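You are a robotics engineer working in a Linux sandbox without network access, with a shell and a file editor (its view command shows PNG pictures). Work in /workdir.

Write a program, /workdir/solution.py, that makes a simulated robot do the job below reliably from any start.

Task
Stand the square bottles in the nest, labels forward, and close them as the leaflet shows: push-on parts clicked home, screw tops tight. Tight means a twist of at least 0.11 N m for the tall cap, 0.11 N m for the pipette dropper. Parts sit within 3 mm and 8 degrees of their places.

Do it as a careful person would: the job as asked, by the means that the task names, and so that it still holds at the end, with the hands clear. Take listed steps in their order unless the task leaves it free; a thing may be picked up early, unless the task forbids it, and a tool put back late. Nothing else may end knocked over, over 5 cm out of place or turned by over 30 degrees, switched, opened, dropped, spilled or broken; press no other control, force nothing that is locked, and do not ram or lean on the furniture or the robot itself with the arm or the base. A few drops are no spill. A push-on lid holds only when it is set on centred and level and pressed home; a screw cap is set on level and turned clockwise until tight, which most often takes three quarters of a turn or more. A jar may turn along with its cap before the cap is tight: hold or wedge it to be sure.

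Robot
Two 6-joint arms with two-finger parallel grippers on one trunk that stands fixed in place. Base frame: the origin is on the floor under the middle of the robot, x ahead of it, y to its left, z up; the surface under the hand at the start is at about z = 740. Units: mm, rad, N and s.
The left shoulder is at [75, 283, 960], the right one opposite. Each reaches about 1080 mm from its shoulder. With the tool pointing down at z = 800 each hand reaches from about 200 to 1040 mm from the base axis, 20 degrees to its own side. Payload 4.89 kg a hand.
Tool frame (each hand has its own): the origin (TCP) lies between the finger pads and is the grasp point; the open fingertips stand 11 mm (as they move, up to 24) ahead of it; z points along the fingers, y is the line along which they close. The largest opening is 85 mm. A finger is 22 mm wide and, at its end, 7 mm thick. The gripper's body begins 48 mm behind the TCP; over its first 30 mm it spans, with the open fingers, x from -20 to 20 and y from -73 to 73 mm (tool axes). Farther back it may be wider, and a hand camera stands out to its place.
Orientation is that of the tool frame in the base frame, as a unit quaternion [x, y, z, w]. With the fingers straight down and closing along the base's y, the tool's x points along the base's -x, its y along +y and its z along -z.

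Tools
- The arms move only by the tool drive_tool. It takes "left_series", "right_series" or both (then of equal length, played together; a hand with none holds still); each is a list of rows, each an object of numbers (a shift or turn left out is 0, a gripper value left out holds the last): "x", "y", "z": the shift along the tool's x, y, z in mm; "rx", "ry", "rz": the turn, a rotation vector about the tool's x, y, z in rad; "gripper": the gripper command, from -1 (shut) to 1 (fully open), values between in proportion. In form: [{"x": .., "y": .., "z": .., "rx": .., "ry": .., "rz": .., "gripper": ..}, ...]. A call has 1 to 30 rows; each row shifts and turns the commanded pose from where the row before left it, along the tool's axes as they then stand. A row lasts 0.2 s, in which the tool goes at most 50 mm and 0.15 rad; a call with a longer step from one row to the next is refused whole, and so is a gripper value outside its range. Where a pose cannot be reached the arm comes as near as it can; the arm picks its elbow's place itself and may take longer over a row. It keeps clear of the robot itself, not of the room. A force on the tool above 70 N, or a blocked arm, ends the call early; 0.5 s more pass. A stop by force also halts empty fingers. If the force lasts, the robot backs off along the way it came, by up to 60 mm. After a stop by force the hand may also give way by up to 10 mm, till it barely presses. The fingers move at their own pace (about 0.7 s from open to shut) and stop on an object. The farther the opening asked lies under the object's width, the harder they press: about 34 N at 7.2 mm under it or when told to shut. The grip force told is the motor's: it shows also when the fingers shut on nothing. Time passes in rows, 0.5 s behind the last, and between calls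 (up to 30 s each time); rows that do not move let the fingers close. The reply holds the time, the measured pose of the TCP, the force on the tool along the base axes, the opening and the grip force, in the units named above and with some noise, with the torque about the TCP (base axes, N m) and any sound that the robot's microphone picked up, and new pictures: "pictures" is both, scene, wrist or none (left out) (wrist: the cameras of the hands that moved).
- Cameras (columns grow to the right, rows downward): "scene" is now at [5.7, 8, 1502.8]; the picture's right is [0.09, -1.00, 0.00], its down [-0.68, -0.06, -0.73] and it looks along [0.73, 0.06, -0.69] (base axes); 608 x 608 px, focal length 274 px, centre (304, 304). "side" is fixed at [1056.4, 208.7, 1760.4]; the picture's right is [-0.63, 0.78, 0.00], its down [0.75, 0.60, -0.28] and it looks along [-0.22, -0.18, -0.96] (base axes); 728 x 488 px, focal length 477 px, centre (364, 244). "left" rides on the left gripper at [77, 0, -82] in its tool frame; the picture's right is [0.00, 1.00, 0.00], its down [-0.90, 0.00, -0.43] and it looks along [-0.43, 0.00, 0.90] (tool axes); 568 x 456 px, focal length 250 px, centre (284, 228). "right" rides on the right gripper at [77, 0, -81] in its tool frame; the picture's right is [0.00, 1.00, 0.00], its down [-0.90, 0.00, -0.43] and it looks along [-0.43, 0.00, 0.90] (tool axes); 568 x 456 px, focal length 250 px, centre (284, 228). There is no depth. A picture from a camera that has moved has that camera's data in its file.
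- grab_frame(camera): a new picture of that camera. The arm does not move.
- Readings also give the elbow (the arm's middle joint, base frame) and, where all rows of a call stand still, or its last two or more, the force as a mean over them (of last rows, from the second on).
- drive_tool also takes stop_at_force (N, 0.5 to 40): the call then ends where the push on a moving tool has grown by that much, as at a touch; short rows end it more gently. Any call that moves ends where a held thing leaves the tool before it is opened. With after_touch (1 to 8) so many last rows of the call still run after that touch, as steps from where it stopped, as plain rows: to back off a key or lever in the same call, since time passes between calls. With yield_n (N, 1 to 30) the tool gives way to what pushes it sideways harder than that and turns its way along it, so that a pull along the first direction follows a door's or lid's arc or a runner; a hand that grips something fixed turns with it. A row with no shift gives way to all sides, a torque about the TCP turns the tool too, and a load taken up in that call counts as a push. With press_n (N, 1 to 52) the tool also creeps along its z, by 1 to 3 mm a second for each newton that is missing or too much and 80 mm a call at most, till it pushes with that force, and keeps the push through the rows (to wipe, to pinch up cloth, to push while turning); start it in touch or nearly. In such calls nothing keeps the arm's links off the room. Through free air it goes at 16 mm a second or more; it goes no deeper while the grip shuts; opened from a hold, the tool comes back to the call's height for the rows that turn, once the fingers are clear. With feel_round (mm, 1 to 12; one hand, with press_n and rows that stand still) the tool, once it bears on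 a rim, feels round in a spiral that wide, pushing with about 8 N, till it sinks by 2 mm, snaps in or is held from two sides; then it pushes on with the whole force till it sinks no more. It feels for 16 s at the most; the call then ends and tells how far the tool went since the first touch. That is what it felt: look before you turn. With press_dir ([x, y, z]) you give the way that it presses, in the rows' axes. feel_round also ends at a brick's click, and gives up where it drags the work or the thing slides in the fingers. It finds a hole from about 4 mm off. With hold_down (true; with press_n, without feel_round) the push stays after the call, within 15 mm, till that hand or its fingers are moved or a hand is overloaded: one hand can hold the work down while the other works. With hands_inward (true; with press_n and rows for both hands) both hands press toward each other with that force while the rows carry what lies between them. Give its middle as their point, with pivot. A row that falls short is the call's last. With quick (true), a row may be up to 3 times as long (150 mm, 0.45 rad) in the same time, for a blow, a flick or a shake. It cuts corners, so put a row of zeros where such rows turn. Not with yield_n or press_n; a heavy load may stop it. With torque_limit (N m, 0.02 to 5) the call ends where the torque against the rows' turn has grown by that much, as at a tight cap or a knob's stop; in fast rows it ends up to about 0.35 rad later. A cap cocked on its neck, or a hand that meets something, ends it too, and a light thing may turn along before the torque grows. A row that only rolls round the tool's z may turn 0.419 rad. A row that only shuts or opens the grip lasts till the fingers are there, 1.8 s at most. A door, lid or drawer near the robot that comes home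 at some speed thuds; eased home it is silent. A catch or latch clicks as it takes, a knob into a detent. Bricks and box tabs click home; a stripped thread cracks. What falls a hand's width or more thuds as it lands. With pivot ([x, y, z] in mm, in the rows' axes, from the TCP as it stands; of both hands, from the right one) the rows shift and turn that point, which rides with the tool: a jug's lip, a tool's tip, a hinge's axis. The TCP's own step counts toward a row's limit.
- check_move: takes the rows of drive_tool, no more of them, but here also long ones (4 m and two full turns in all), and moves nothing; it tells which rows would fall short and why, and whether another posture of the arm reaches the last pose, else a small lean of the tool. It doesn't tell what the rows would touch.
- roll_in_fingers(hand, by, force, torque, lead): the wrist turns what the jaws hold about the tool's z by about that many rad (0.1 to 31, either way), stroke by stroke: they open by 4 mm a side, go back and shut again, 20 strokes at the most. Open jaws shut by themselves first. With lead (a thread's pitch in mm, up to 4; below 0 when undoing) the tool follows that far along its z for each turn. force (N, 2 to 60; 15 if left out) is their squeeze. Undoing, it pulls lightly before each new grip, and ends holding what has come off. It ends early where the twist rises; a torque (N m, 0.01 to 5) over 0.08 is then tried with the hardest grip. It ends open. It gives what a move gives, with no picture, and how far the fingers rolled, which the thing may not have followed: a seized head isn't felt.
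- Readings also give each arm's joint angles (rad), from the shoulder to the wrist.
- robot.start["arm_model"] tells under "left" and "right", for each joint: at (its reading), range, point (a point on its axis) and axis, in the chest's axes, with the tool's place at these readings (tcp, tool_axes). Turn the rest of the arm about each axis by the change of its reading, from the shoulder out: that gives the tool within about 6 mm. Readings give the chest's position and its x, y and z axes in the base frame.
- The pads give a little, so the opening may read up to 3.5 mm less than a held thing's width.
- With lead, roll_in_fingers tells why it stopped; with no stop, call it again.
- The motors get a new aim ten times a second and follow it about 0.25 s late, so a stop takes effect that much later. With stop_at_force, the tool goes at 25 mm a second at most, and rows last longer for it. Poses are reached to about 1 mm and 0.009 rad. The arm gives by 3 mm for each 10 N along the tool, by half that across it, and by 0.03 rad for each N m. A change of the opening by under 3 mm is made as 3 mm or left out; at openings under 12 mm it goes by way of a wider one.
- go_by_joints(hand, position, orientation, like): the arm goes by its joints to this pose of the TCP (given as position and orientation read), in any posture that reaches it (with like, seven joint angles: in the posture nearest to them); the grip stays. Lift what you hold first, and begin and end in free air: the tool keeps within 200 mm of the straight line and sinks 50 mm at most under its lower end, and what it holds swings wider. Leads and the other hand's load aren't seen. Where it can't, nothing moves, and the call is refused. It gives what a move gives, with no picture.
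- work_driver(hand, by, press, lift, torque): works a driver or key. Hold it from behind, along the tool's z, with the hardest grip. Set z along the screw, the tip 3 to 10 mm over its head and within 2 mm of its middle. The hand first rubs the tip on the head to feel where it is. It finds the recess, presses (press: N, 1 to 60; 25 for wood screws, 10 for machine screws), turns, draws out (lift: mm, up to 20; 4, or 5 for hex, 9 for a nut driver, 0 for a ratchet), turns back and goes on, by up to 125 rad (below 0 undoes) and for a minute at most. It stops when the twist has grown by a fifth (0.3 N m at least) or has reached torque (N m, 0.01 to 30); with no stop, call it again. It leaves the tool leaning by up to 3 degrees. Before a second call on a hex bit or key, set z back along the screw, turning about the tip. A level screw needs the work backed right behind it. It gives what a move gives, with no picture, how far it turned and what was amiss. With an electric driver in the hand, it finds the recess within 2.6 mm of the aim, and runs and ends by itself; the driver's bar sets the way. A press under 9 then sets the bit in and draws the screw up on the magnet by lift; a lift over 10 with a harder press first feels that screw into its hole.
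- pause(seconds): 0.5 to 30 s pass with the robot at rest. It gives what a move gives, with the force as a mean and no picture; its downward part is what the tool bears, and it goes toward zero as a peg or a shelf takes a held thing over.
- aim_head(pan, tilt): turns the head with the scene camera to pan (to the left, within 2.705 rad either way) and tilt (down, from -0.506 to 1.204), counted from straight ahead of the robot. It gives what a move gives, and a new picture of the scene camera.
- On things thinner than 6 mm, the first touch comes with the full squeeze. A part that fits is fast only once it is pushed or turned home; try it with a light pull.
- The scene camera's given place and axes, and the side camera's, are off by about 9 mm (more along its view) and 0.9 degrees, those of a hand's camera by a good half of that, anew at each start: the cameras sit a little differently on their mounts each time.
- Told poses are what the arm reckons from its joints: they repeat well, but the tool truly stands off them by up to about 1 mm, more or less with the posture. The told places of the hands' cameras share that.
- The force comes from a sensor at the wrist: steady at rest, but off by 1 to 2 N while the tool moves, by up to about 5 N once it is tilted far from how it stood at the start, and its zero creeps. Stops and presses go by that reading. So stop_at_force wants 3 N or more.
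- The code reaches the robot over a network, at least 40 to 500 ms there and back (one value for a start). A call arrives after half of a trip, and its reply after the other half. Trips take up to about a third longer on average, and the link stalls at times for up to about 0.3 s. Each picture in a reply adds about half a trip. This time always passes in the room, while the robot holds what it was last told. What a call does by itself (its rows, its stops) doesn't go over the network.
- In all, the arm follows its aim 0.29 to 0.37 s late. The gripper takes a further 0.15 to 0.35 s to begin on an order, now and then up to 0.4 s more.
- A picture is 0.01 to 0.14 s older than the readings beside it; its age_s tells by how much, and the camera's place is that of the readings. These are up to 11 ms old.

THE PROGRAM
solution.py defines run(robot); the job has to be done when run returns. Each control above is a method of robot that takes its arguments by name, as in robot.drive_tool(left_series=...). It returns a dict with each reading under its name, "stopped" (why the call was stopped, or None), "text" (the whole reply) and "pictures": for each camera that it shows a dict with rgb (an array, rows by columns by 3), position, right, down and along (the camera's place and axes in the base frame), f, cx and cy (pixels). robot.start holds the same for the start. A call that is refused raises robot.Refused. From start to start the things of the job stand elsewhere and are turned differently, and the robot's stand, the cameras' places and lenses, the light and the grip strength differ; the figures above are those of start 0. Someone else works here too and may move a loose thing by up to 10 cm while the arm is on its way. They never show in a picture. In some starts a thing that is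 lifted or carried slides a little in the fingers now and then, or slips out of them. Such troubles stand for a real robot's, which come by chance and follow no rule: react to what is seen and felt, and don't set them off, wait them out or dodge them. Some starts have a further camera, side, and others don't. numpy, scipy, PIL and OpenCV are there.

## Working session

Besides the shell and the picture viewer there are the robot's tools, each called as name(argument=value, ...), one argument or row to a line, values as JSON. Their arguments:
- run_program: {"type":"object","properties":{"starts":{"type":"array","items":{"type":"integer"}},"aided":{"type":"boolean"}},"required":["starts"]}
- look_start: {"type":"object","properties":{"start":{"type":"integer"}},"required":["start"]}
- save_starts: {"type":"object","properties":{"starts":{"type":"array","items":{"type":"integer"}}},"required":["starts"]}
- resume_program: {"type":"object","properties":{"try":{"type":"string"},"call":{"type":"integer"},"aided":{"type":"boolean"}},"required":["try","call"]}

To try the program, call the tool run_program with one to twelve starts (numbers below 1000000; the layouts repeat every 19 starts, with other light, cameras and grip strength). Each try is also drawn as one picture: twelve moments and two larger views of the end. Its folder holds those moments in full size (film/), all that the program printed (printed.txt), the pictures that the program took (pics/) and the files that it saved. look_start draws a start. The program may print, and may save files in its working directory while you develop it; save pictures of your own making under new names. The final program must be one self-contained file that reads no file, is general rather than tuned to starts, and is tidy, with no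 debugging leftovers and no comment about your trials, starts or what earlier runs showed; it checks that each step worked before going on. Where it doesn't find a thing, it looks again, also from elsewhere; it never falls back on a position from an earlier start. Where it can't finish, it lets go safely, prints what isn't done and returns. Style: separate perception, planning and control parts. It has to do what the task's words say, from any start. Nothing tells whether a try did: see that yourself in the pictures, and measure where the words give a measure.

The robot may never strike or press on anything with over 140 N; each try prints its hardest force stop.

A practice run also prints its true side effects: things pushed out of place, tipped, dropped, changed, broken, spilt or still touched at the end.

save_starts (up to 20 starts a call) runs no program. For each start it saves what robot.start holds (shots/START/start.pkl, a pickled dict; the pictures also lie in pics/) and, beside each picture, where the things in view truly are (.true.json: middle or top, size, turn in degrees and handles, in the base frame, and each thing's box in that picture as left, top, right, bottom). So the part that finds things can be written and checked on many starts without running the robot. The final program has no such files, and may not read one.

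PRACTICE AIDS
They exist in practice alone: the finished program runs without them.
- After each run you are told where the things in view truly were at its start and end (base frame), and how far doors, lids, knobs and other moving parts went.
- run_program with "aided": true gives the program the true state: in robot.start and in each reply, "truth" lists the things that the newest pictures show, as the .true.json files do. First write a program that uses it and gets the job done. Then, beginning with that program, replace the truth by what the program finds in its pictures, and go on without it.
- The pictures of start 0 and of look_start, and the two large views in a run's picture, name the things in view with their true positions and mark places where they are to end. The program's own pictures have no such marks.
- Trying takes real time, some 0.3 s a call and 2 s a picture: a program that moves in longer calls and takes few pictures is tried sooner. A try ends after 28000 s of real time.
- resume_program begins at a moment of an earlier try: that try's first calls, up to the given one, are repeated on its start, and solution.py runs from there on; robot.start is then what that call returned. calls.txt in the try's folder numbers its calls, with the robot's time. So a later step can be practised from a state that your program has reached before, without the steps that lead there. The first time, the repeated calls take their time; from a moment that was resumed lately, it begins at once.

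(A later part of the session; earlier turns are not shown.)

```bash
cd /workdir; cat src/f1_observer.py src/c4_search.py
```

```text
# ======================================================================================================
# Control: looking around
# ======================================================================================================

# Views for the right hand, mirrored for the left: the spot in the board's frame, then the camera's distance, its
# bearing and lean from the spot, and the turn of the fingers' line.
HIGH_VIEWS = [((-20, -190), 420, 0, 0, 80), ((-170, -100), 430, -40, 25, 145)]
LOW_VIEWS = [((20, -20), 260, -30, 25, 150), ((130, -60), 270, -90, 10, 90), ((20, 0), 260, 180, 22, 0),
             ((-60, -200), 270, 60, 20, -70), ((130, -300), 280, 180, 5, 0), ((-70, -300), 280, 0, 10, 140)]
OUTER_VIEWS = [((20, -60), 200, 0, 35, 180), ((240, -90), 260, 180, 25, 0), ((220, -380), 280, 150, 20, -30),
               ((20, -170), 220, -90, 30, 90), ((-200, -380), 280, 30, 10, 180), ((-150, -90), 230, 0, 25, 180)]
SURE = 0.26


@dataclass
class Sighting:
    pose: np.ndarray
    oriented: bool  # whether its marks have shown which way round the thing is
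    views: list


class Observer:
    """Moves the cameras about, finds the things in their pictures and keeps the scene up to date."""

    def __init__(self, mover):
        self.mover, self.rig, self.scene = mover, mover.rig, mover.scene
        self.overviews, self.leads = [], {}

    def look(self, hand, spot, distances, directions, cost_of, without=(), space=None):
        """A view of a spot from the pose that costs least, as far as one is within reach; else None."""
        space, eyes = space or self.mover.space(hand), spot + distances[0] * directions
        directions = directions[~np.any([solid.blocks(eyes, spot) for solid in self.scene.screens(*without)], 0)]
        if not len(directions):
            return None
        poses, toward = view_poses(spot, distances, directions)
        q, within = space.arm.joints(poses)
        poses, toward, q = poses[within], toward[within], q[within]
        costs = (cost_of(poses, toward) + 15 * space.arm.strain(q) + 0.1 * angle_between(poses[:, :3, 2], -EZ)
                 + 0.3 * length((poses @ CAMERA_MOUNT)[:, :3, 3] - spot)
                 + 4 * length(q - space.arm.joints(self.rig.aim(hand))[0]))
        free = (pose for chunk in np.array_split(np.argsort(costs), len(costs) // 300 + 1)
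                for pose in poses[chunk][space.clearance(poses[chunk]) > 14][::12])
        if any(self.mover.go(hand, pose, space) for pose in itertools.islice(free, 3)):
            return self.rig.view(hand)
        return None

    def another_view(self, hand, name, pose, views, bearing=np.zeros(3)):
        """A close view of a thing from as new a side as can be, or from about a given bearing."""
        shape = SHAPES[name]
        spot = shape.middle(pose) if pose[2, 2] < 0.9 or name in BOTTLES else carry(pose, 0.8 * shape.height * EZ)

        def cost_of(_, toward):
            apart = np.min([angle_between(toward, view.eye - spot) for view in views], 0, initial=65)
            return np.abs(angle_between(toward, EZ) - 42) / 2 - 1.5 * apart - 200 * (toward @ bearing).clip(None, 0.7)

        return self.look(hand, spot, np.array([150, 190, 240]) + 0.6 * shape.height, dome([12, 26, 40, 52, 64]),
                         cost_of, [name, STEPS[name].base, *STEPS[name].after, "clutter"])

    def tour(self, hand, stops, headroom):
        """Views from a list of stops, keeping some headroom over the whole table."""
        side, views = 1 if hand == "right" else -1, []
        self.mover.headroom = headroom
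        try:
            for (x, y), distance, bearing, lean, turn in stops:
                wanted, fingers = spin(EZ, side * bearing) @ spin(EY, lean) @ EZ, heading(90 + side * turn)

                def cost_of(poses, toward):
                    return angle_between(toward, wanted) + 0.5 * angle_between(poses[:, :3, 1], fingers)

                views.append(self.look(hand, carry(self.scene.board, (x, side * y, 60)), [distance - 50, distance + 10],
                                       dome([0, 12, 24, 36, 48]), cost_of, [*STEPS, "leaflet", "clutter"]))
            self.mover.park(hand)
        finally:
            self.mover.headroom = 0.0
        return [view for view in views if view]

    def survey(self):
        """Finds the board, the leaflet and the loose things, and calibrates the hands' cameras on the board."""
        rig, scene, views, boards = self.rig, self.scene, {}, {}
        for hand in HANDS:
            rig.line(hand, shifted(rig.aim(hand), max(1, TABLE_HEIGHT + 350 - rig.aim(hand)[2, 3]) * EZ), 1)
            views[hand] = [rig.view(hand)]
            rig.lenses[hand].cast = colour_cast(views[hand])
        for head in (None, (0.0, 0.85), (0.4, 0.75), (-0.4, 0.75)):
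            board, score = find_board([rig.head_view(head), *views["left"], *views["right"]])
            trace("board", board[:3, 3], score)
            if score > 0.1:
                scene.board = board
                break
        else:
            raise Trouble("the board is not to be seen")
        for hand in HANDS:
            views[hand] += self.tour(hand, HIGH_VIEWS, 270)
            rig.lenses[hand].cast = colour_cast(views[hand])
            scene.board = calibrate(views[hand], scene.board, [], (14, 10, 6, 3))
        leaflet, support = find_leaflet(views["left"] + views["right"], scene)
        scene.leaflet = leaflet if support > 0.3 else None
        cover = [] if scene.leaflet is None else [solid.placed(leaflet) for solid in LEAFLET.solids]
        for hand in HANDS:
            views[hand] += self.tour(hand, LOW_VIEWS, 98)
            boards[hand] = calibrate(views[hand], scene.board, cover, (6, 3, 2, 2))
        middle = blend(boards["left"], boards["right"], [0.5])[0]
        scene.board = frame(axes_from(EZ, middle[:3, 0]), middle[:3, 3])
        for hand in HANDS:
            rig.lenses[hand].bias = scene.board[:3, 3] - boards[hand][:3, 3]
        trace("survey", scene.board[:3, 3], rig.lenses["left"].bias, "leaflet", leaflet[:3, 3], support)
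        self.take_stock(views["left"][1:] + views["right"][1:], STEPS)

    def take_stock(self, views, names):
        """Notes where the views of the whole table suggest that the named things are."""
        self.overviews = views
        self.scene.clutter = find_clutter(views, self.scene)
        for name in names:
            self.scene.poses.pop(name, None)
        for name in (*BOTTLES, "dust cap", "pipette dropper", "pour spout", "tall cap", "drip insert"):
            if name in names:
                found = search(views, name, self.scene)
                trace("leads", name, found)
                self.leads[name] = [pose for pose, score in found if score > 0.12][:3]
                if self.leads[name]:
                    self.scene.poses[name] = self.leads[name].pop(0)

    def locate(self, name, loose):
        """Finds a loose thing: where it was last seen, where else it seemed to be, or by going over the table."""
        for stops in (None, LOW_VIEWS, OUTER_VIEWS):
            if stops:
                for hand in HANDS:
                    self.mover.park(hand)
                self.take_stock([view for hand in HANDS for view in self.tour(hand, stops, 98)], loose)
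            leads = ([self.scene.poses[name]] if name in self.scene.poses else []) + self.leads.pop(name, [])
            for lead in leads:
                sighting = self.inspect(name, lead)
                if sighting:
                    self.scene.poses[name] = sighting.pose
                    return sighting
        self.scene.poses.pop(name, None)
        return None

    def inspect(self, name, pose):
        """Looks closely at a loose thing that should be about a pose; None if it is not there."""
        shape, views, earlier, sighting = SHAPES[name], [], pose, None
        hands = list(HANDS if pose[1, 3] > 0 else HANDS[::-1])
        self.scene.poses[name] = pose
        while hands and len(views) < (6 if sighting else 4):
            self.mover.park(OTHER[hands[0]])
            view = self.another_view(hands[0], name, pose, views)
            if view is None:
                hands.pop(0)
                continue
            views.append(view)
            best, score = (search(views[-3:], name, self.scene, shape.middle(pose), 130) + [(pose, 0)])[0]
            trace("seen", name, [view], best, score, pose)
            if score > 0.5 * SURE:
                pose = self.scene.poses[name] = best
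            elif len(views) > 1:
                break
            if len(nearest_views(views[-3:], shape.middle(pose), [], 2)) > 1 and score > SURE:
                unmoved = name in BOTTLES and length(shape.middle(pose) - shape.middle(earlier)) < 6
                turned = right_way_round(views + int(unmoved) * self.overviews, name, pose, self.scene.screens(name))
                sighting = Sighting(levelled(name, pose if turned is None else turned), turned is not None, views[-3:])
                if sighting.oriented or name in BOTTLES and pose[2, 2] < 0.9:
                    break
        return sighting

    def recheck(self, name, hand, sighting):
        """The pose of a thing as the hand that is about to take it sees it; None if it is no longer there."""
        shape, pose, view, solids = SHAPES[name], sighting.pose, self.rig.view(hand), self.scene.screens(name)
        seen, _ = fit_pose(sighting.views + [view, view], shape, pose, resting_spreads(pose), (4, 2), solids)
        support = fit_pose([view], shape, seen, 6 * [0.1], (2,), solids)[1]
        moved, better = fit_pose([view], shape, pose, [5, 5, 0.05, 0.2, 0.2, 10], (10, 6, 3, 2), solids)
        if better > support + 0.25:
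            seen, support = moved, better - 0.15
        trace("pre", name, [view], seen, support, pose)
        return aligned(name, seen, pose) if support > 0.25 else None

    def measure_held(self, name, hand, grasp, base=None, later=()):
        """Looks, with both hands' cameras, how a thing sits in the fingers; gives the grasp that this makes.

        With a base (a shape and its pose), the thing is measured against that. The hand that looks on keeps clear
        of the tool poses that the other one is to take later.
        """
        rig, shape, solids = self.rig, SHAPES[name], self.scene.screens()
        tool = rig.pose(hand)
        pose, directions = tool @ inverse(grasp), dome([35, 50, 62, 74, 84])
        spot, points = shape.middle(pose), carry(pose, shape.skin(40)[0])
        cover = solids + [solid.placed(tool) for solid in hand_solids(rig.opening(hand))]
        eyes, points = np.repeat(spot + 200 * directions, len(points), 0), np.tile(points, (len(directions), 1))
        covered = np.any([solid.blocks(points, eyes) for solid in cover], 0).reshape(len(directions), -1).mean(1)

        def cost_of(_, toward):
            return 120 * covered[(toward @ directions.T).argmax(1)] - 70 * np.abs(toward @ tool[:3, 1]).clip(0, 0.75)

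        space = self.mover.space(OTHER[hand])
        space.solids += [solid.placed(pose).grown(10) for solid in shape.solids]
        space.other_balls = rig.balls(hand, later)
        other = self.look(OTHER[hand], spot, np.array([135, 175, 230]) + 0.6 * shape.height, directions[covered < 0.7],
                          cost_of, space=space)
        views = [view for view in (other, rig.view(hand)) if view]
        if base:
            views = [anchored(view, *base, [s.placed(pose).grown(2) for s in shape.solids]) for view in views]
        tool = rig.pose(hand)
        seen, support = fit_held(views, shape, tool, tool @ inverse(grasp), solids)
        trace("held", name, views, seen, support, pose)
        if support < 0.25:
            raise Trouble("it cannot be made out in the fingers")
        return inverse(aligned(name, seen, pose)) @ tool

    def measure_seated(self, name, hand):
        """Looks at a thing that should be in or over its seat, moving the given hand if need be; else None."""
        shape, seat, solids = SHAPES[name], self.scene.seat(name), self.scene.screens(name)
        top = carry(seat, 0.8 * shape.height * EZ)
        near = [h for h in HANDS if length((self.rig.pose(h) @ CAMERA_MOUNT)[:3, 3] - top) < 300]
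        views = nearest_views([self.rig.view(h) for h in near], top, self.scene.screens(*STEPS), 2)
        for _ in range(2):
            if len(views) < 2 or angle_between(views[-1].eye - top, views[-2].eye - top) < 30:
                views += filter(None, [self.another_view(hand, name, seat, views)])
        if not views:
            raise Trouble("its seat cannot be seen")
        pose, support = max((fit_pose(views, shape, shifted(seat, (STEPS[name].rest + rise) * EZ), [2, 2, 3, 4, 4, 4],
                                      (5, 3, 2), solids) for rise in (0, -3, 5, 11, 20)), key=SECOND)
        trace("seated", name, views, pose, support, seat)
        if support < 0.33:
            return None
        if name not in BOTTLES:
            return Sighting(levelled(name, pose), True, views)
        turned = right_way_round(views, name, pose, solids)
        if turned is None:
            views += filter(None, [self.another_view(hand, name, pose, [], seat[:3, 0])])
            turned = right_way_round(views, name, pose, solids)
        return Sighting(pose if turned is None else turned, True, views)
# ======================================================================================================
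# Perception: finding things
# ======================================================================================================

class Scene:
    """Where the board, the leaflet, other clutter and the things of the job are known to be."""

    def __init__(self):
        self.board, self.leaflet, self.clutter, self.poses = None, None, [], {}

    @property
    def nest(self):
        return self.board @ NEST_ON_BOARD

    def seat(self, name):
        """The pose that a thing is to end in."""
        step = STEPS[name]
        return (self.nest if step.base == "nest" else self.poses[step.base]) @ frame(at=step.seat)

    def in_seat(self, name):
        """Whether a thing was last in or right over its seat."""
        return name in self.poses and length((self.poses[name] - self.seat(name))[:3, 3] * [1, 1, 0.3]) < 10

    def note_fall(self, name, point):
        """Notes that a thing is to be looked for on the ground under a point."""
        self.poses[name] = frame(axes_from(EX, EZ), [*point[:2], self.ground(point) + SHAPES[name].radius + 40])

    def ground(self, points):
        """The height of the table, the board or the nest under the points."""
        local = carry(inverse(self.board), points) * [1, 1, 0]
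        on_nest = NEST.holds(local - NEST_ON_BOARD[0, 3] * EX + 20 * EZ)
        return self.board[2, 3] + BOARD.height * BOARD.holds(local + EZ) + NEST.height * on_nest

    def screens(self, *without):
        """The solids that stand on the table and the board, but for the named things."""
        solids = [s.placed(self.nest) for s in NEST.solids + NEST_FOOT.solids]
        solids += [s.placed(self.board) for s in HOLDERS + SIDE_BENCH]
        if self.leaflet is not None and "leaflet" not in without:
            solids += [s.placed(self.leaflet) for s in LEAFLET.solids]
        if "clutter" not in without:
            solids += self.clutter
        return solids + [s.placed(pose) for name, pose in self.poses.items() if name not in without
                         for s in SHAPES[name].solids]

    def obstacles(self, *without):
        return [s.placed(self.board) for s in [TABLE] + BOARD.solids] + self.screens(*without)


class Sight:
    """A view, with a mask of where it shows a given level free of the grippers and of some solids."""

    CELL = 4

    def __init__(self, view, level, solids=()):
        self.view = view
        pixels = np.stack(np.meshgrid(*(np.arange(0, n, self.CELL) for n in view.size)), -1)
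        blocked = hidden(view, view.on_level(pixels, level).reshape(-1, 3), solids).reshape(pixels.shape[:2])
        self.mask = cv2.erode((~blocked & view.contains(pixels)).astype(np.float32), np.ones((3, 3)))

    def paint_at(self, points, paints):
        """The evidence for the paints at points in space, and how far each point is in sight."""
        pixels = self.view.project(points)
        return self.view.paint_at(pixels, paints), sample(self.mask, pixels / self.CELL)


def climb(score, pose, about, spreads, rounds=4, count=150):
    """A random search for a better score near a pose; `about` is a point in the pose's own frame."""
    rng = np.random.default_rng(0)
    for i in range(rounds):
        steps = rng.normal(size=(count, 6)) * spreads * 0.7 ** i * (np.arange(count) > 0)[:, None]
        rotation = Rotation.from_rotvec(np.radians(steps[:, 3:])).as_matrix() @ pose[:3, :3]
        tries = frame(rotation, carry(pose, about) + steps[:, :3] - rotation @ about)
        scores = score(tries)
        pose = tries[scores.argmax()]
    return pose, scores.max()


def find_plate(views, shape, paint, poses, spreads):
    """The best of many poses for a large flat shape, with its paint inside its edges and not outside; its score."""
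    sights = [Sight(view, TABLE_HEIGHT) for view in views]
    half = np.array([shape.radius, shape.radius + shape.stretch, 0])
    rim = np.array([(x, y, 0) for x, y in zip(*grid(*2 * [np.linspace(-1, 1, 6)])) if max(abs(x), abs(y)) == 1])

    def score(tries, band):
        points = carry(tries, np.vstack([rim * (half - band), rim * (half + band)]) + shape.height * EZ)
        found = [sight.paint_at(points, PAINTS.index(paint)) for sight in sights]
        votes = sum(seen * (np.minimum(evidence, 0.5) - 0.25) for evidence, seen in found)
        return (votes[:, :len(rim)].sum(1) - 0.5 * votes[:, len(rim):].sum(1)) / len(rim)

    scores = np.concatenate([score(chunk, 30) for chunk in np.array_split(poses, len(poses) // 3000 + 1)])
    return max((climb(lambda tries: score(tries, 9), poses[i], np.zeros(3), spreads, 6)
                for i in np.argsort(-scores)[:4]), key=SECOND)


def find_board(views):
    x, y, turn = grid(np.arange(450, 1000, 20), np.arange(-340, 341, 20), np.arange(-40, 41, 8))
    poses = frame(spin(EZ, turn), np.stack([x, y, 0 * x + TABLE_HEIGHT], 1))
    return find_plate(views, BOARD, "board", poses, [12, 12, 0, 0, 0, 3])


def find_leaflet(views, scene):
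    """The leaflet's pose, upright or on its back, and the share of its outline that edges bear out."""
    x, y, turn = grid(np.arange(-380, 300, 35), np.arange(-455, 456, 35), np.arange(0, 360, 15))
    places = scene.board @ frame(spin(EZ, turn), np.stack([x, y, 0 * x], 1))
    fits = []
    for posture, lean in ((LEAFLET_UPRIGHT, 0.01), (LEAFLET_ON_ITS_BACK, 2)):
        spreads = [15, 15, 4 * lean, lean, lean, 5]
        pose, score = find_plate(views, LEAFLET, "white", places @ posture, spreads)
        fits.append((score, *fit_pose(views, LEAFLET, pose, spreads, (8, 5, 3, 2), spacing=8)))
    return max(fits, key=lambda fit: fit[0] * fit[2])[1:]


def work_area(scene, step):
    """A grid of points on the table."""
    x, y = np.meshgrid(*(np.arange(*span, step) for span in WORK_AREA), indexing="ij")
    return carry(scene.board, np.stack([x, y, 0 * x], -1))


def mean_evidence(sights, points, paint):
    """The evidence for a paint at the points, averaged over the views that show them, near views counting most."""
    total, weights = 0, 1e-3
    for sight in sights:
        evidence, seen = sight.paint_at(points, paint)
        weight = seen * (200 / length(points - sight.view.eye)) ** 2
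        total, weights = total + weight * evidence, weights + weight
    return (total / (weights + 0.1)).astype(np.float32)


def find_clutter(views, scene):
    """Cylinders that cover a cloth or the like beside the board."""
    step = 5
    points = work_area(scene, step) + 20 * EZ
    sights = [Sight(view, points[0, 0, 2], scene.screens("clutter")) for view in views]
    pale = (mean_evidence(sights, points, PAINTS.index("white")) > 0.3) & (scene.ground(points) <= scene.board[2, 3])
    pale &= np.min([solid.distance(points) for solid in scene.screens("clutter")], 0) > 5
    pale = cv2.morphologyEx(pale.astype(np.uint8), cv2.MORPH_CLOSE, np.ones((3, 3)))
    depth, solids = step * cv2.distanceTransform(pale, cv2.DIST_L2, 5), []
    while depth.max() > 19 and len(solids) < 12:
        radius, centre = min(depth.max(), 90), points.reshape(-1, 3)[depth.argmax()]
        solids.append(Solid(frame(at=centre), (radius, radius, min(radius + 5, 55)), radius))
        depth[length(points - centre) + depth < radius + 18] = 0
    return solids


def paint_score(sights, shape, poses):
    """For each pose, the mean evidence for the shape's paints over the area that it would cover in the views."""
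    points, normals, paints = shape.skin(90)
    world, total, weights = carry(poses, points), 0, 0.03 * len(points)
    for sight in sights:
        toward = (inverse(poses) @ [*sight.view.eye, 1])[:, None, :3] - points
        distance = length(toward)
        evidence, seen = sight.paint_at(world, paints)
        if shape.label:
            band = np.searchsorted(shape.label, points[:, 2]) == 1
            evidence[:, band] += 0.8 * sight.paint_at(world[:, band], PAINTS.index("white"))[0]
        facing = (toward * normals).sum(2) / distance
        weight = seen * (paints >= 0) * np.clip(3 * facing, 0, 1) * (200 / distance) ** 2
        total, weights = total + (weight * evidence).sum(1), weights + weight.sum(1)
    return total / weights


def resting_poses(name, spot, scene):
    """Poses in which a thing could stand or lie about a spot."""
    shape = SHAPES[name]
    offsets = np.linspace(-1, 1, 5) * shape.radius * (0.8 if name in BOTTLES else 0.5)
    lying, poses = axes_from(heading(np.arange(0, 360, 12)), EZ), []
    postures = [(lying, shape.radius), (spin(EZ, np.arange(0, 90, 15 if name in BOTTLES else 90)), shape.waist)]
    if name in BOTTLES:
        postures.append((lying @ spin(EZ, 45), 1.3 * shape.radius))
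    for rotations, height in postures:
        x, y, i = grid(offsets, offsets, range(len(rotations)))
        waists = spot + np.stack([x, y, 0 * x], 1)
        waists[:, 2] = scene.ground(waists) + height
        poses.append(frame(rotations[i], waists - shape.waist * rotations[i, :, 2]))
    return np.concatenate(poses)


def resting_spreads(pose):
    """How far a thing that rests about this way may be off: one that stands does so upright."""
    return [3, 3, 0.5, 1, 1, 12] if abs(pose[2, 2]) > 0.9 else [3, 3, 1, 12, 12, 12]


def likely_spots(sights, name, scene, near, radius, count):
    """The places where all paints of a thing come together best."""
    shape, step = SHAPES[name], 5
    points = work_area(scene, step)
    points[..., 2] = scene.ground(points) + shape.radius
    paints = set(shape.paints) - {-1}
    blur = shape.radius / step * (0.2 + 0.25 * len(paints))
    strength = np.prod([cv2.GaussianBlur(mean_evidence(sights, points, paint), (0, 0), blur) for paint in paints], 0)
    if shape.height < 40:
        around = (AROUND[:, :2] * (shape.height + 8) / step).round().astype(int)
        strength -= 0.7 * np.max([np.roll(strength, way, (0, 1)) for way in around], 0)
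    if near is not None:
        strength *= length((points - near)[..., :2]) < radius
    spots, floor = [], max(0.1 ** len(paints), strength.max() * 0.45 ** len(paints))
    while len(spots) < count and strength.max() > floor:
        spots.append(points.reshape(-1, 3)[strength.argmax()])
        strength[length(points - spots[-1]) < 2 * shape.radius + 5] = 0
    return spots


def nearest_views(views, point, solids, count):
    showing = [view for view in views
               if view.contains(view.project(point), 8) and not hidden(view, point[None], solids)[0]]
    return sorted(showing, key=lambda view: length(view.eye - point))[:count]


def search(views, name, scene, near=None, radius=0.0):
    """Candidates for a loose thing's pose, each with its score from 0 to 1, the best first."""
    shape, solids, found = SHAPES[name], scene.screens(name), []
    sights = {view: Sight(view, scene.board[2, 3] + 8 + shape.radius, solids) for view in views}
    for spot in likely_spots(sights.values(), name, scene, near, radius, 8 if near is None else 3):
        close = nearest_views(views, spot, solids, 4)
        if not close:
            continue
        score = partial(paint_score, [sights[view] for view in close], shape)
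        poses = resting_poses(name, spot, scene)
        scores, fits = score(poses), []
        floor = max(0.75 * scores.max(), 0.15)
        scores[poses[:, 2, 2] > 0.9] *= 1.0 if name in BOTTLES else 1.25
        while len(fits) < (11 if shape.height < 40 else 6) and scores.max() > floor:
            pose = poses[scores.argmax()]
            scores[(length(turn_between(pose, poses)) < 0.47) & (np.abs(poses[:, 2, 3] - pose[2, 3]) < 4)] = 0
            pose, _ = climb(score, pose, shape.waist * EZ, [3, 3, 0, 0, 0, 4], 3, 60)
            pose, _ = fit_pose(close, shape, pose, [5, 5, 0.2, 3, 3, 15], (6, 4), solids, spacing=3)
            pose, support = fit_pose(close, shape, pose, resting_spreads(pose), (4, 3, 2), solids)
            fits.append((pose, np.sqrt(support * weakest_support(close, shape, pose, solids)) * score(pose[None])[0]))
        found += fits
    found.sort(key=lambda fit: -fit[1])
    middles = [shape.middle(pose) for pose, _ in found]
    return [fit for i, fit in enumerate(found) if all(length(m - middles[i]) > shape.height for m in middles[:i])]


def right_way_round(views, name, pose, solids):
    """The lookalike of a pose that the thing's marks bear out, or None if the views leave it open."""
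    poses = pose @ lookalikes(name)
    if name not in MARKS:
        return pose
    light, dark, facing = np.swapaxes(np.array(MARKS[name], float), 0, 1)
    contrast, seen, (absent, present, most) = np.zeros(len(poses)), np.zeros(len(poses)), CONTRASTS[name]
    for (i, candidate), view in itertools.product(enumerate(poses), views):
        points = carry(candidate, [light, dark])
        pixels, toward = view.project(points), view.eye - points[0]
        squareness = (unit(toward) * (facing @ candidate[:3, :3].T)).sum(1)
        weight = np.clip(squareness - 0.25, 0, 0.4) * (200 / length(toward)) ** 2 / 3
        weight *= view.contains(pixels).all(0) & ~hidden(view, points[0], solids) & ~hidden(view, points[1], solids)
        lightness = np.log(sample(view.smooth, pixels) + 6).mean(-1)
        contrast[i] += weight @ np.clip(lightness[0] - lightness[1], -most / 6, most)
        seen[i] += weight.sum()
    contrast /= seen + 0.1
    best, second = np.argsort(-contrast)[:2]
    if contrast[best] > max(contrast[second], 0) + present:
        return poses[best]
    ruled_out = (seen > 0.5) & (contrast < absent)
    return poses[ruled_out.argmin()] if ruled_out.sum() == len(poses) - 1 and seen[~ruled_out] < 0.1 else None
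```

```bash
cd /workdir; cat src/c1_camera.py src/c3_fitting.py
```

```text
# ======================================================================================================
# Perception: cameras and pictures
# ======================================================================================================

@dataclass
class Lens:
    """What is known of a camera."""
    mount: np.ndarray                   # its place on its carrier
    zoom: float = 1.0
    bias: np.ndarray = (0.0, 0.0, 0.0)  # of the carrier's told place
    cast: np.ndarray = 1.0              # the gain of each colour


def picture_pose(picture):
    """The told pose of the camera that took a picture."""
    u, _, v = np.linalg.svd(np.stack([picture["right"], picture["down"], picture["along"]], 1))
    return frame(u @ v, picture["position"])


def sample(image, pixels):
    """An image's values at an array of (column, row) places."""
    flat = pixels.reshape(-1, 2).astype(np.float32)
    rows = np.pad(flat, ((0, 256 - len(flat) % 256), (0, 0))).reshape(-1, 256, 2)
    values = np.concatenate([cv2.remap(image, rows[i:i + 30000], None, cv2.INTER_LINEAR,
                                       borderMode=cv2.BORDER_REPLICATE) for i in range(0, len(rows), 30000)])
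    return values.reshape((-1,) + image.shape[2:])[:len(flat)].reshape(pixels.shape[:-1] + image.shape[2:])


def paint_likelihoods(rgb):
    """How well each paint explains each of a list of colours."""
    red, green, blue = rgb.T
    total = red + green + blue + 30
    looks = 100 * np.stack([np.log(total / 30), (red - green) / total, (red + green - 2 * blue) / total], 1)
    result = 0
    for clusters in np.swapaxes(np.array(list(COLOURS.values()), np.float32), 0, 1):
        share, mean, spread = clusters[:, 0], clusters[:, 1::2], clusters[:, 2::2]
        squares = looks ** 2 @ spread.T ** -2 - 2 * looks @ (mean / spread ** 2).T + ((mean / spread) ** 2).sum(1)
        result = result + share / spread.prod(1) / np.square(np.square(np.square(1 + squares / 13)))
    return result


def colour_cast(views):
    """A camera's gain of each colour, from the hue that the grey table has in its views."""
    ratios = np.vstack([view.smooth[::7, ::7].reshape(-1, 3) for view in views]) / GROUND_COLOURS[1]
    ratios = ratios[np.abs(ratios.mean(1) - 1.15) < 0.4]
    hues, cast = ratios / ratios.mean(1, keepdims=True), np.ones(3, np.float32)
    for tolerance in (0.13, 0.07, 0.04):
        cast = np.median(np.vstack([hues[length(hues - cast) < tolerance], cast]), 0)
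    return cast


def exposed(image):
    """An image with its exposure set so that board, table and mat are as light as usual."""
    colours, gain = image[::9, ::9].reshape(-1, 3), 1.0
    for _ in range(3):
        chances = paint_likelihoods(colours / gain)[:, :len(GROUND_COLOURS)]
        ratios = colours.sum(1) / GROUND_COLOURS.sum(1)[chances.argmax(1)]
        gain = float(np.median(np.append(ratios[chances.max(1) > 2e-6], np.ones(40))))
    return image / gain


def paint_evidence(image):
    """For each pixel and paint, from 0 to 255: does the paint explain it better than the background near it does?"""
    chances = paint_likelihoods(exposed(image).reshape(-1, 3)).reshape(image.shape[:2] + (-1,))
    coarse = chances[2::4, 2::4]
    shares = cv2.GaussianBlur(coarse[..., :4] / (coarse.sum(-1, keepdims=True) + 1e-7), (0, 0), 8)
    background = np.einsum("ijk,ijk->ij", chances[..., :4], cv2.resize(shares, image.shape[1::-1]))
    background += chances @ np.full(len(PAINTS), 0.06, np.float32) + 1e-6
    return (255 * chances / (chances + background[..., None])).astype(np.uint8)


class View:
    """A picture with its camera, and the parts of the robot (in the carrier's frame) that hide things in it."""

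    def __init__(self, picture, carrier, lens, screens=()):
        self.rgb, self.carrier, self.lens, self.screens = picture["rgb"], carrier, lens, screens
        self.told_focal = picture["f"]
        self.centre = np.array([picture["cx"], picture["cy"]]) - 0.5
        self.size = np.array(self.rgb.shape[1::-1])
        self.smooth = cv2.GaussianBlur(self.rgb.astype(np.float32), (0, 0), 0.6)

    @cached_property
    def evidence(self):
        return np.ascontiguousarray(np.moveaxis(paint_evidence(self.smooth / self.lens.cast), 2, 0))

    def paint_at(self, pixels, paints):
        """The evidence, from 0 to 1, for the paints (given by their numbers) at the pixels."""
        result = np.zeros(pixels.shape[:-1])
        for paint in set(np.ravel(paints)) - {-1}:
            chosen = np.broadcast_to(np.equal(paints, paint), result.shape)
            result[chosen] = sample(self.evidence[paint], pixels[chosen]) / 255
        return result

    @property
    def tool(self):
        return shifted(self.carrier, self.lens.bias)

    @property
    def pose(self):
        return self.tool @ self.lens.mount

    @property
    def eye(self):
        return self.pose[:3, 3]

    @property
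    def focal(self):
        return self.told_focal * self.lens.zoom

    def project(self, points):
        pose = self.pose
        local = (points - pose[:3, 3]) @ pose[:3, :3]
        return np.clip(local[..., :2] / np.maximum(local[..., 2:], 1e-3) * self.focal, -9e3, 9e3) + self.centre

    def contains(self, pixels, border=3):
        return ((pixels >= border) & (pixels <= self.size - 1 - border)).all(-1)

    def on_level(self, pixels, z):
        """Where the rays through pixels meet a level plane."""
        flat = (np.asarray(pixels, float) - self.centre) / self.focal
        rays = np.concatenate([flat, np.ones_like(flat[..., :1])], -1) @ self.pose[:3, :3].T
        return self.eye + rays * (z - self.eye[2]) / np.minimum(rays[..., 2:], -1e-3)
# ======================================================================================================
# Perception: fitting the outlines of models to edges in pictures
# ======================================================================================================

def hidden(view, points, solids=()):
    """Whether the grippers or any of the solids stand between the points and the camera."""
    eye, to_tool = view.eye, inverse(view.tool)
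    result = np.zeros(len(points), bool)
    for group, pts, at in ((solids, points, eye), (view.screens, carry(to_tool, points), carry(to_tool, eye))):
        ways = unit(pts - at)
        for solid in group:
            to_solid, size = solid.pose[:3, 3] - at, sum(h * h for h in solid.half)
            near = np.flatnonzero(((ways @ to_solid) ** 2 > to_solid @ to_solid - size) & ~result)
            if len(near):
                result[near] = solid.blocks(pts[near], at)
    return result


def outline(view, shape, pose, solids=(), spacing=2.0):
    """Visible points of a shape's silhouette and paint borders.

    Gives the points in the shape's frame, their outward normals in the picture, the paints on their inner and outer
    side (-1 for whatever lies behind) and the share of a full sample that each stands for.
    """
    eye = carry(inverse(pose), view.eye)
    facing = (((eye - shape.face_centres) * shape.face_normals).sum(1) > 0)[shape.edge_faces]
    faces = np.where(facing[:, :1], shape.edge_faces, shape.edge_faces[:, ::-1])
    paints, rim = shape.face_paints[faces], facing[:, 0] != facing[:, 1]
    border = facing.all(1) & (paints[:, 0] != paints[:, 1]) & (paints[:, 1] >= 0)
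    ends = view.project(carry(pose, shape.edge_ends))
    spans = np.minimum(length(ends[:, 1] - ends[:, 0]), 700) / spacing
    counts = np.where((rim | border) & (paints[:, 0] >= 0) & (spans > 0.02), np.ceil(spans), 0).astype(int)
    edge = np.repeat(np.arange(len(counts)), counts)
    along = (np.arange(len(edge)) - (np.cumsum(counts) - counts)[edge] + 0.5) / counts[edge]
    tangent = shape.edge_ends[edge, 1] - shape.edge_ends[edge, 0]
    points = shape.edge_ends[edge, 0] + along[:, None] * tangent
    pixels = view.project(carry(pose, points))
    normals = unit((view.project(carry(pose, points + 0.1 * unit(tangent))) - pixels)[:, ::-1] * [1, -1])
    inner = view.project(carry(pose, points + 0.1 * unit(shape.face_centres[faces[edge, 0]] - points))) - pixels
    normals *= -np.sign((normals * inner).sum(1))[:, None]
    rays = points + np.geomspace(1, 70, 14)[:, None, None] * unit(eye - points)
    keep = view.contains(pixels, 5) & ~shape.holds(rays, 0.15).any(0)
    world, camera = carry(pose, points[keep]), view.pose
    aside = 2.5 * (normals[keep] @ camera[:3, :2].T) * length(world - view.eye)[:, None] / view.focal
    world = world + 3 * unit(view.eye - world)
    keep[keep] = ~hidden(view, np.vstack([world + aside, world - aside]), solids).reshape(2, -1).any(0)
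    paints = np.stack([paints[edge, 0], np.where(rim[edge], -1, paints[edge, 1])], 1)
    return points[keep], normals[keep], paints[keep], (spans[edge] / counts[edge])[keep]


class Edges:
    """The edges that a picture shows within some reach (in pixels) of a shape's outline."""

    STEP = 0.5

    def __init__(self, view, shape, pose, reach, solids=(), spacing=2.0):
        self.view = view
        self.points, self.normals, paints, self.shares = outline(view, shape, pose, solids, spacing)
        pixels = view.project(carry(pose, self.points))
        steps = np.arange(-reach - 2, reach + 2.01, self.STEP)
        lines = pixels[:, None] + steps[:, None] * self.normals[:, None]
        colours = sample(view.smooth, lines)
        slope = length(colours[:, 2:] - colours[:, :-2])
        before, here, after = slope[:, 2:-4], slope[:, 3:-3], slope[:, 4:-2]
        inner, outer = view.paint_at(lines, paints[:, :1]), view.paint_at(lines, paints[:, 1:])
        inner, outer = np.minimum(1.7 * inner, 1), np.minimum(1.7 * outer, 1)
        outer = np.where(paints[:, 1:] < 0, 1 - inner, outer)
        worth = (0.1 + 0.9 * inner[:, :-8]) * (0.1 + 0.9 * outer[:, 8:]) * here ** 2 / (here ** 2 + 7.0 ** 2)
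        worth *= (here >= before) & (here > after)
        best = (worth * np.sqrt(here) * np.exp(-0.5 * (steps[4:-4] / reach) ** 2)).argmax(1)
        at = np.arange(len(best)), best
        peak = 0.5 * (after[at] - before[at]) / np.maximum(2 * here[at] - before[at] - after[at], 1e-6)
        self.places = (pixels * self.normals).sum(1) + steps[4:-4][best] + self.STEP * np.clip(peak, -0.5, 0.5)
        self.worth = worth[at]

    def misfit(self, pose):
        """How far, in pixels, each edge lies outside the outline at this pose."""
        return self.places - (self.view.project(carry(pose, self.points)) * self.normals).sum(1)

    def support(self, pose, swell=0.0):
        """How well, from 0 to 1, each edge bears out the outline at this pose, swollen by some pixels."""
        return np.exp(-0.5 * ((self.misfit(pose) - swell) / 0.8) ** 2) * np.minimum(3 * self.worth, 1)


def improve(misfit, weights, values, spreads, scale, rounds=3):
    """Robust Gauss-Newton steps. The values are drawn toward zero, each as its spread allows."""
    spreads = np.asarray(spreads, float)
    for _ in range(rounds):
        errors = misfit(values)
        slopes = np.stack([(misfit(values + step) - errors) / 1e-3 for step in 1e-3 * np.eye(len(values))], 1)
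        robust = weights / (1 + (errors / scale) ** 2) ** 2
        normal = slopes.T @ (robust[:, None] * slopes) + np.diag(spreads ** -2)
        values = values - np.linalg.solve(normal, slopes.T @ (robust * errors) + values / spreads ** 2)
    return values


def nudged(pose, values, about, axes=np.eye(3)):
    """A pose shifted by three values (mm) along the axes and turned by three more (degrees) about a point."""
    rotation = Rotation.from_rotvec(axes @ np.radians(values[3:6])).as_matrix()
    return shifted(turned_about(pose, about, rotation), axes @ values[:3])


def fit_pose(views, shape, pose, spreads, reaches=(5, 3, 2), solids=(), axes=np.eye(3), spacing=2.0):
    """The pose at which the shape's outline fits the views, and the share of the outline that edges then bear out.

    The spreads tell how far the pose may be off along and about the axes.
    """
    about, values = shape.middle(pose), np.zeros(7)
    for reach in reaches:
        found = [Edges(view, shape, nudged(pose, values, about, axes), reach, solids, spacing) for view in views]
        shares, worth = np.concatenate([e.shares for e in found]), np.concatenate([e.worth for e in found])
        if shares.sum() < 5:
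            return pose, 0.0

        def misfit(v):
            moved = nudged(pose, v, about, axes)
            return np.concatenate([edges.misfit(moved) for edges in found]) - v[6]

        values = improve(misfit, 2 * shares * worth, values, [*spreads, 0.3], max(0.45 * reach, 0.9))
    pose = nudged(pose, values, about, axes)
    return pose, np.average(np.concatenate([edges.support(pose, values[6]) for edges in found]), weights=shares)


def weakest_support(views, shape, pose, solids):
    """The share of the outline that edges bear out on those two opposite sides where they do so least."""
    ways, borne_out, total = heading(np.arange(0, 180, 20)), 0.0, 1.0
    for view in views:
        edges = Edges(view, shape, pose, 2, solids)
        along = (edges.normals[:, ::-1] * [1, -1]) @ view.pose[:3, :2].T
        across = unit(np.cross(along, carry(pose, edges.points) - view.eye) * [1, 1, 0])
        weights = edges.shares * (ways @ across.T) ** 6
        borne_out, total = borne_out + weights @ edges.support(pose), total + weights.sum(1)
    return np.min(borne_out / total)


def calibrate(views, board, solids, reaches):
    """Adjusts the lens of one hand's views till the board and the nest fit in all of them; gives the board's pose."""
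    lens = views[0].lens
    offset = inverse(CAMERA_MOUNT) @ lens.mount
    values = np.concatenate([offset[:3, 3], np.degrees(turn_between(CAMERA_MOUNT, lens.mount)),
                             [100 * (lens.zoom - 1)], np.zeros(15)])
    spreads = [4, 4, 8, .6, .6, .6] + [.4] + [20, 20, 3, .03, .03, 3] + [3, 3, .05, .01, .01, 1] + [.3, .3, .3]

    def poses(v):
        lens.mount, lens.zoom = CAMERA_MOUNT @ nudged(np.eye(4), v[:6], np.zeros(3)), 1 + v[6] / 100
        moved = nudged(board, v[7:13], board[:3, 3])
        nest = nudged(moved @ NEST_ON_BOARD, v[13:19], board[:3, 3])
        return moved, nest, nest

    for reach in reaches:
        now = poses(values)
        with_nest = [*solids, NEST.solids[0].placed(now[1])]
        found = [(k, Edges(view, shape, now[k], reach, solids if shape is NEST else with_nest, 6)) for view in views
                 for k, shape in enumerate((BOARD_TOP, NEST, NEST_FOOT))]

        def misfit(v):
            moved = poses(v)
            return np.concatenate([edges.misfit(moved[k]) - v[19 + k] for k, edges in found])

        weights = np.concatenate([edges.shares * edges.worth for _, edges in found])
        values = improve(misfit, weights, values, spreads, max(0.4 * reach, 0.7))
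    return poses(values)[1] @ inverse(NEST_ON_BOARD)


def anchored(view, shape, pose, solids):
    """A copy of a view whose camera is shifted a little, so that a thing of known pose shows just where it should."""
    seen, _ = fit_pose([view], shape, pose, [1, 1, 0.1, 0.01, 0.01, 0.01], (3, 2), solids,
                       axes_from(shape.middle(pose) - view.eye, EX + 0.1 * EY))
    view = copy.copy(view)
    view.carrier = shifted(view.carrier, (pose - seen)[:3, 3])
    return view


def fit_held(views, shape, tool, pose, solids):
    """The pose of a thing between the pads, where it may have slid or swung, and the support for it."""
    across, pads = tool[:3, 1], carry(tool, 12 * EZ)

    def fit(start, reaches):
        return fit_pose(views, shape, start, [4, 1, 4, 3, 15, 3], reaches, solids, tool[:3, :3])

    def starts(swings, slides):
        return [shifted(turned_about(pose, pads, spin(across, swing)), tool[:3, :3] @ (x, 0, z))
                for swing, x, z in zip(*grid(swings, slides, slides))]

    best = max((fit(start, (7, 4, 2, 2)) for start in starts((0, -15, 15), [0])), key=SECOND)
    if best[1] < 0.5:
        rough = sorted((fit(start, (9, 5)) for start in starts(range(-80, 81, 20), (-9, 0, 9))), key=SECOND)
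        best = max([best] + [fit(start, (7, 4, 2, 2)) for start, _ in rough[-6:]], key=SECOND)
    return best
```

```bash
cd /workdir; cat dev/build.py dev/t7.py dev/data.py dev/rv.py dev/tr.sh dev/lg.sh dev/sub.py; ls runs | tail -30
```

```text
import sys,glob,re
files=sorted(glob.glob('/workdir/src/*.py'))
body='\n\n'.join(open(f).read().rstrip('\n')+'\n' for f in files)
clean=''.join(l for l in body.splitlines(True) if not l.lstrip().startswith('trace('))
open('/workdir/dev/sol.py','w').write(body+'\n\ndef trace(*a): pass\n')
if sys.argv[1:]==['final']: open('/workdir/solution.py','w').write(clean)
elif sys.argv[1:]!=['-']:
    open('/workdir/solution.py','w').write(body+''.join('\n\n'+open(f).read() for f in sys.argv[1:]))
from data import *
import sys
G=pickle.load(open('dev/gt.pkl','rb'))
for s in map(int,sys.argv[1:]):
    V,lens,T,S,B=calibrated(s);sc=Scene();sc.board=B;sc.poses={n:levelled(n,G[s,n][0]) for n in SHAPES if (s,n) in G};lf=T['closure trial leaflet']
    sc.leaflet=frame(spin(EZ,lf['yaw']-90),[*lf['centre'][:2],740])@LEAFLET_UPRIGHT
    arms={h:Arm(h,S) for h in HANDS};out=[]
    for name in STEPS:
        P=sc.poses[name];sf=lambda h,o:Space(arms[h],sc.obstacles(name),o);t=time.time();o=name[:4]
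        for k in range(3):
            pl=plan_transfers(name,P,sc,sf,True,35*3**k)
            if not pl: o+=' NONE';break
            p=pl[0];o+=' %s%s%.0f/w%.0f'%(p.hand[0],'F' if p.final else 's',p.cost,p.width);P=levelled(name,p.goal)
            if p.final: break
        sc.poses[name]=sc.seat(name);st=STEPS[name]
        if st.fastening:
            z,op=(st.ledge[0]+24,st.ledge[1]) if st.ledge else (st.band[1]+6.5,41)
            o+=' top'+'/'.join('%.0f'%(poses_from_above(carry(sc.poses[name],z*EZ),sf(h,op),not st.ledge)+[(0,999)])[0][1] for h in HANDS)
        out.append(o+' %.0fs'%(time.time()-t))
    print(s,' | '.join(out),flush=True)
import pickle,glob,time
from sol import *
np.set_printoptions(suppress=True,precision=2,linewidth=220)
STARTS=[0,1,3,5,6,7,9,10,13,14,15]
def load(s,run='008'):
    L=pickle.load(open(f'/workdir/runs/{run}_start{s}/log.pkl','rb'));lens={h:Lens(CAMERA_MOUNT) for h in HANDS};V=[];T={}
    for l in L:
        if l[0]=='err': continue
        d=l[1];v=View(dict(rgb=d['rgb'],f=d['told_focal'],cx=284,cy=228),d['carrier'],lens[d['camera']],[Solid(*a) for a in d['screens']])
        v.camera=d['camera'];v.tag=l[0];v.truth={t['name'].replace(' square',''):t for t in l[2]};T.update(v.truth);V.append(v)
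    return V,lens,T,pickle.load(open(f'/workdir/runs/{run}_start{s}/start.pkl','rb'))
def calibrated(s):
    V,lens,T,S=load(s);C=pickle.load(open('/workdir/dev/cals.pkl','rb'))
    for h in HANDS: lens[h].mount,lens[h].zoom,lens[h].bias=C[s,h]
    return V,lens,T,S,frame(at=[*T['closure trial board']['centre'][:2],740])
def true_poses(name,t):
    sh=SHAPES[name];c=np.array(t['centre']);out=[]
    if t['tilt']<10: R=[spin(EZ,t['yaw']-90)]
    else: R=[axes_from(heading(t['yaw']+k)*np.sin(np.radians(t['tilt']))+EZ*np.cos(np.radians(t['tilt'])),EZ) for k in (90,-90,0,180)]
    return [frame(r,c-r[:,2]*sh.height/2) for r in R]
def overlay(v,items,size=160,zoom=None,pad=1.35):
    sh,P=items[0];px=v.project(carry(P,sh.skin(200)[0]));c=(px.max(0)+px.min(0))/2;k=zoom or size/(pad*(px.max(0)-px.min(0)).max()+6)
    M=np.array([[k,0,size/2-k*c[0]],[0,k,size/2-k*c[1]]]);im=cv2.warpAffine(v.rgb,M,(size,size),flags=cv2.INTER_CUBIC)
    for (sh,P),col in zip(items,[(255,0,255),(0,255,255),(0,255,0)]*3):
        for p in v.project(carry(P,outline(v,sh,P,spacing=max(1,5/k))[0]))@M[:,:2].T+M[:,2]:
            x,y=np.round(p).astype(int)
            if 0<=x<size and 0<=y<size: im[y,x]=col
    return im
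import pickle,glob,time,sys,os
from sol import *
import sol
from data import overlay
np.set_printoptions(suppress=True,precision=2,linewidth=220)
def stream(p):
    out=[]
    with open(p,'rb') as f:
        while True:
            try: out.append(pickle.load(f))
            except EOFError: return out
class Run:
    def __init__(s,name):
        s.name=name;s.dir=f'/workdir/runs/{name}';s.rec=stream(s.dir+'/views.pkl');s.start=int(name.split('start')[1])
        F=sorted([f for f in glob.glob(s.dir+'/pics/*.png') if not os.path.basename(f).startswith('000') and 'scene' not in f],key=lambda f:int(os.path.basename(f).split('_')[0]))
        for r,f in zip(s.rec,F): r['file']=f;assert r['hand'] in f,(r['n'],f)
        s.S=pickle.load(open(f'/workdir/shots/{s.start%19}/start.pkl','rb'));s.arms={h:Arm(h,s.S) for h in HANDS}
        s.lens={h:Lens(*l) for h,l in s.rec[-1]['state']['lens'].items()}
    def at(s,n): return [r for r in s.rec if r['n']<=n][-1]
    def view(s,r):
        v=View(dict(rgb=cv2.imread(r['file'])[...,::-1].copy(),f=r['f'],cx=284,cy=228),r['carrier'],s.lens[r['hand']],[Solid(*a) for a in r['screens']]);v.n=r['n'];v.rec=r;return v
    def views(s,a,b): return [s.view(r) for r in s.rec if a<=r['n']<=b]
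    def scene(s,n):
        p=f'{s.dir}/state_{n}.pkl';st=pickle.load(open(p,'rb')) if os.path.exists(p) else s.at(n)['state'];sc=Scene();sc.board=st['board'];sc.leaflet=st['leaflet'];sc.clutter=[Solid(*c) for c in st['clutter']];sc.poses=dict(st['poses']);return sc
    def fits(s): return stream(s.dir+'/fits.pkl')
    def first(s): return min(int(f.split('_')[-1][:-4]) for f in glob.glob(s.dir+'/state_*.pkl'))
def sheet(T,n,out='/workdir/pics/m1.png'):
    cv2.imwrite(out,np.vstack([np.hstack((T[i:i+n]+n*[0*T[0]])[:n]) for i in range(0,len(T),n)])[...,::-1])
def blame(arm,solids,tool,opening):
    q=arm.joints(tool[None])[0];c,r=arm.balls(q);hc,hr=hand_balls(round(opening));C=np.vstack([c[0],carry(tool,hc)]);Rr=np.r_[r+10,hr+4*(hr>5)]
    D=np.array([s.distance(C)-Rr for s in solids]);i,j=np.unravel_index(D.argmin(),D.shape);return round(D.min(),1),int(i),('link%d'%j if j<len(r) else 'hand%s'%hc[j-len(r)].round().tolist())
for d in /workdir/runs/$1_start*; do echo "== $(basename $d) $(grep END $d/log.txt | cut -c1-40)"; grep -E "TROUBLE|NO PATH|!!" $d/log.txt | sed 's/stopped in row [0-9]* ([a-z]* hand): //; s/; the commanded pose.*@/ @/' | awk '{n=$1;$1="";if($0==p){c++}else{if(p!="")print "  " f p (c>1?" x" c:"");p=$0;c=1;f=n}}END{if(p!="")print "  " f p (c>1?" x" c:"")}' | cut -c1-140; done
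#!/bin/bash
# lg.sh run from to
awk -v a=$2 -v b=$3 '{n=substr($1,2)+0; if(n>=a&&n<=b) print}' /workdir/runs/$1/log.txt | sed 's/  */ /g; s/\[ /[/g; s/ \]/]/g; s/stopped in row [0-9]* ([a-z]* hand): //' | cut -c1-${4:-170}
def sub(f,a,b):
    f='/workdir/src/'+f+'.py' if '/' not in f else f
    s=open(f).read();assert s.count(a)==1,(f,s.count(a),a);open(f,'w').write(s.replace(a,b))
008_start3
008_start5
008_start6
008_start7
008_start9
009_start4
010_start4
011_start4
012_start4
013_start4
014_start4
015_start4
016_start0
016_start1
016_start5
016_start6
017_start6
018_start5
019_start38
019_start39
019_start40
019_start41
019_start43
019_start46
019_start47
019_start48
019_start49
019_start50
019_start51
019_start52
```

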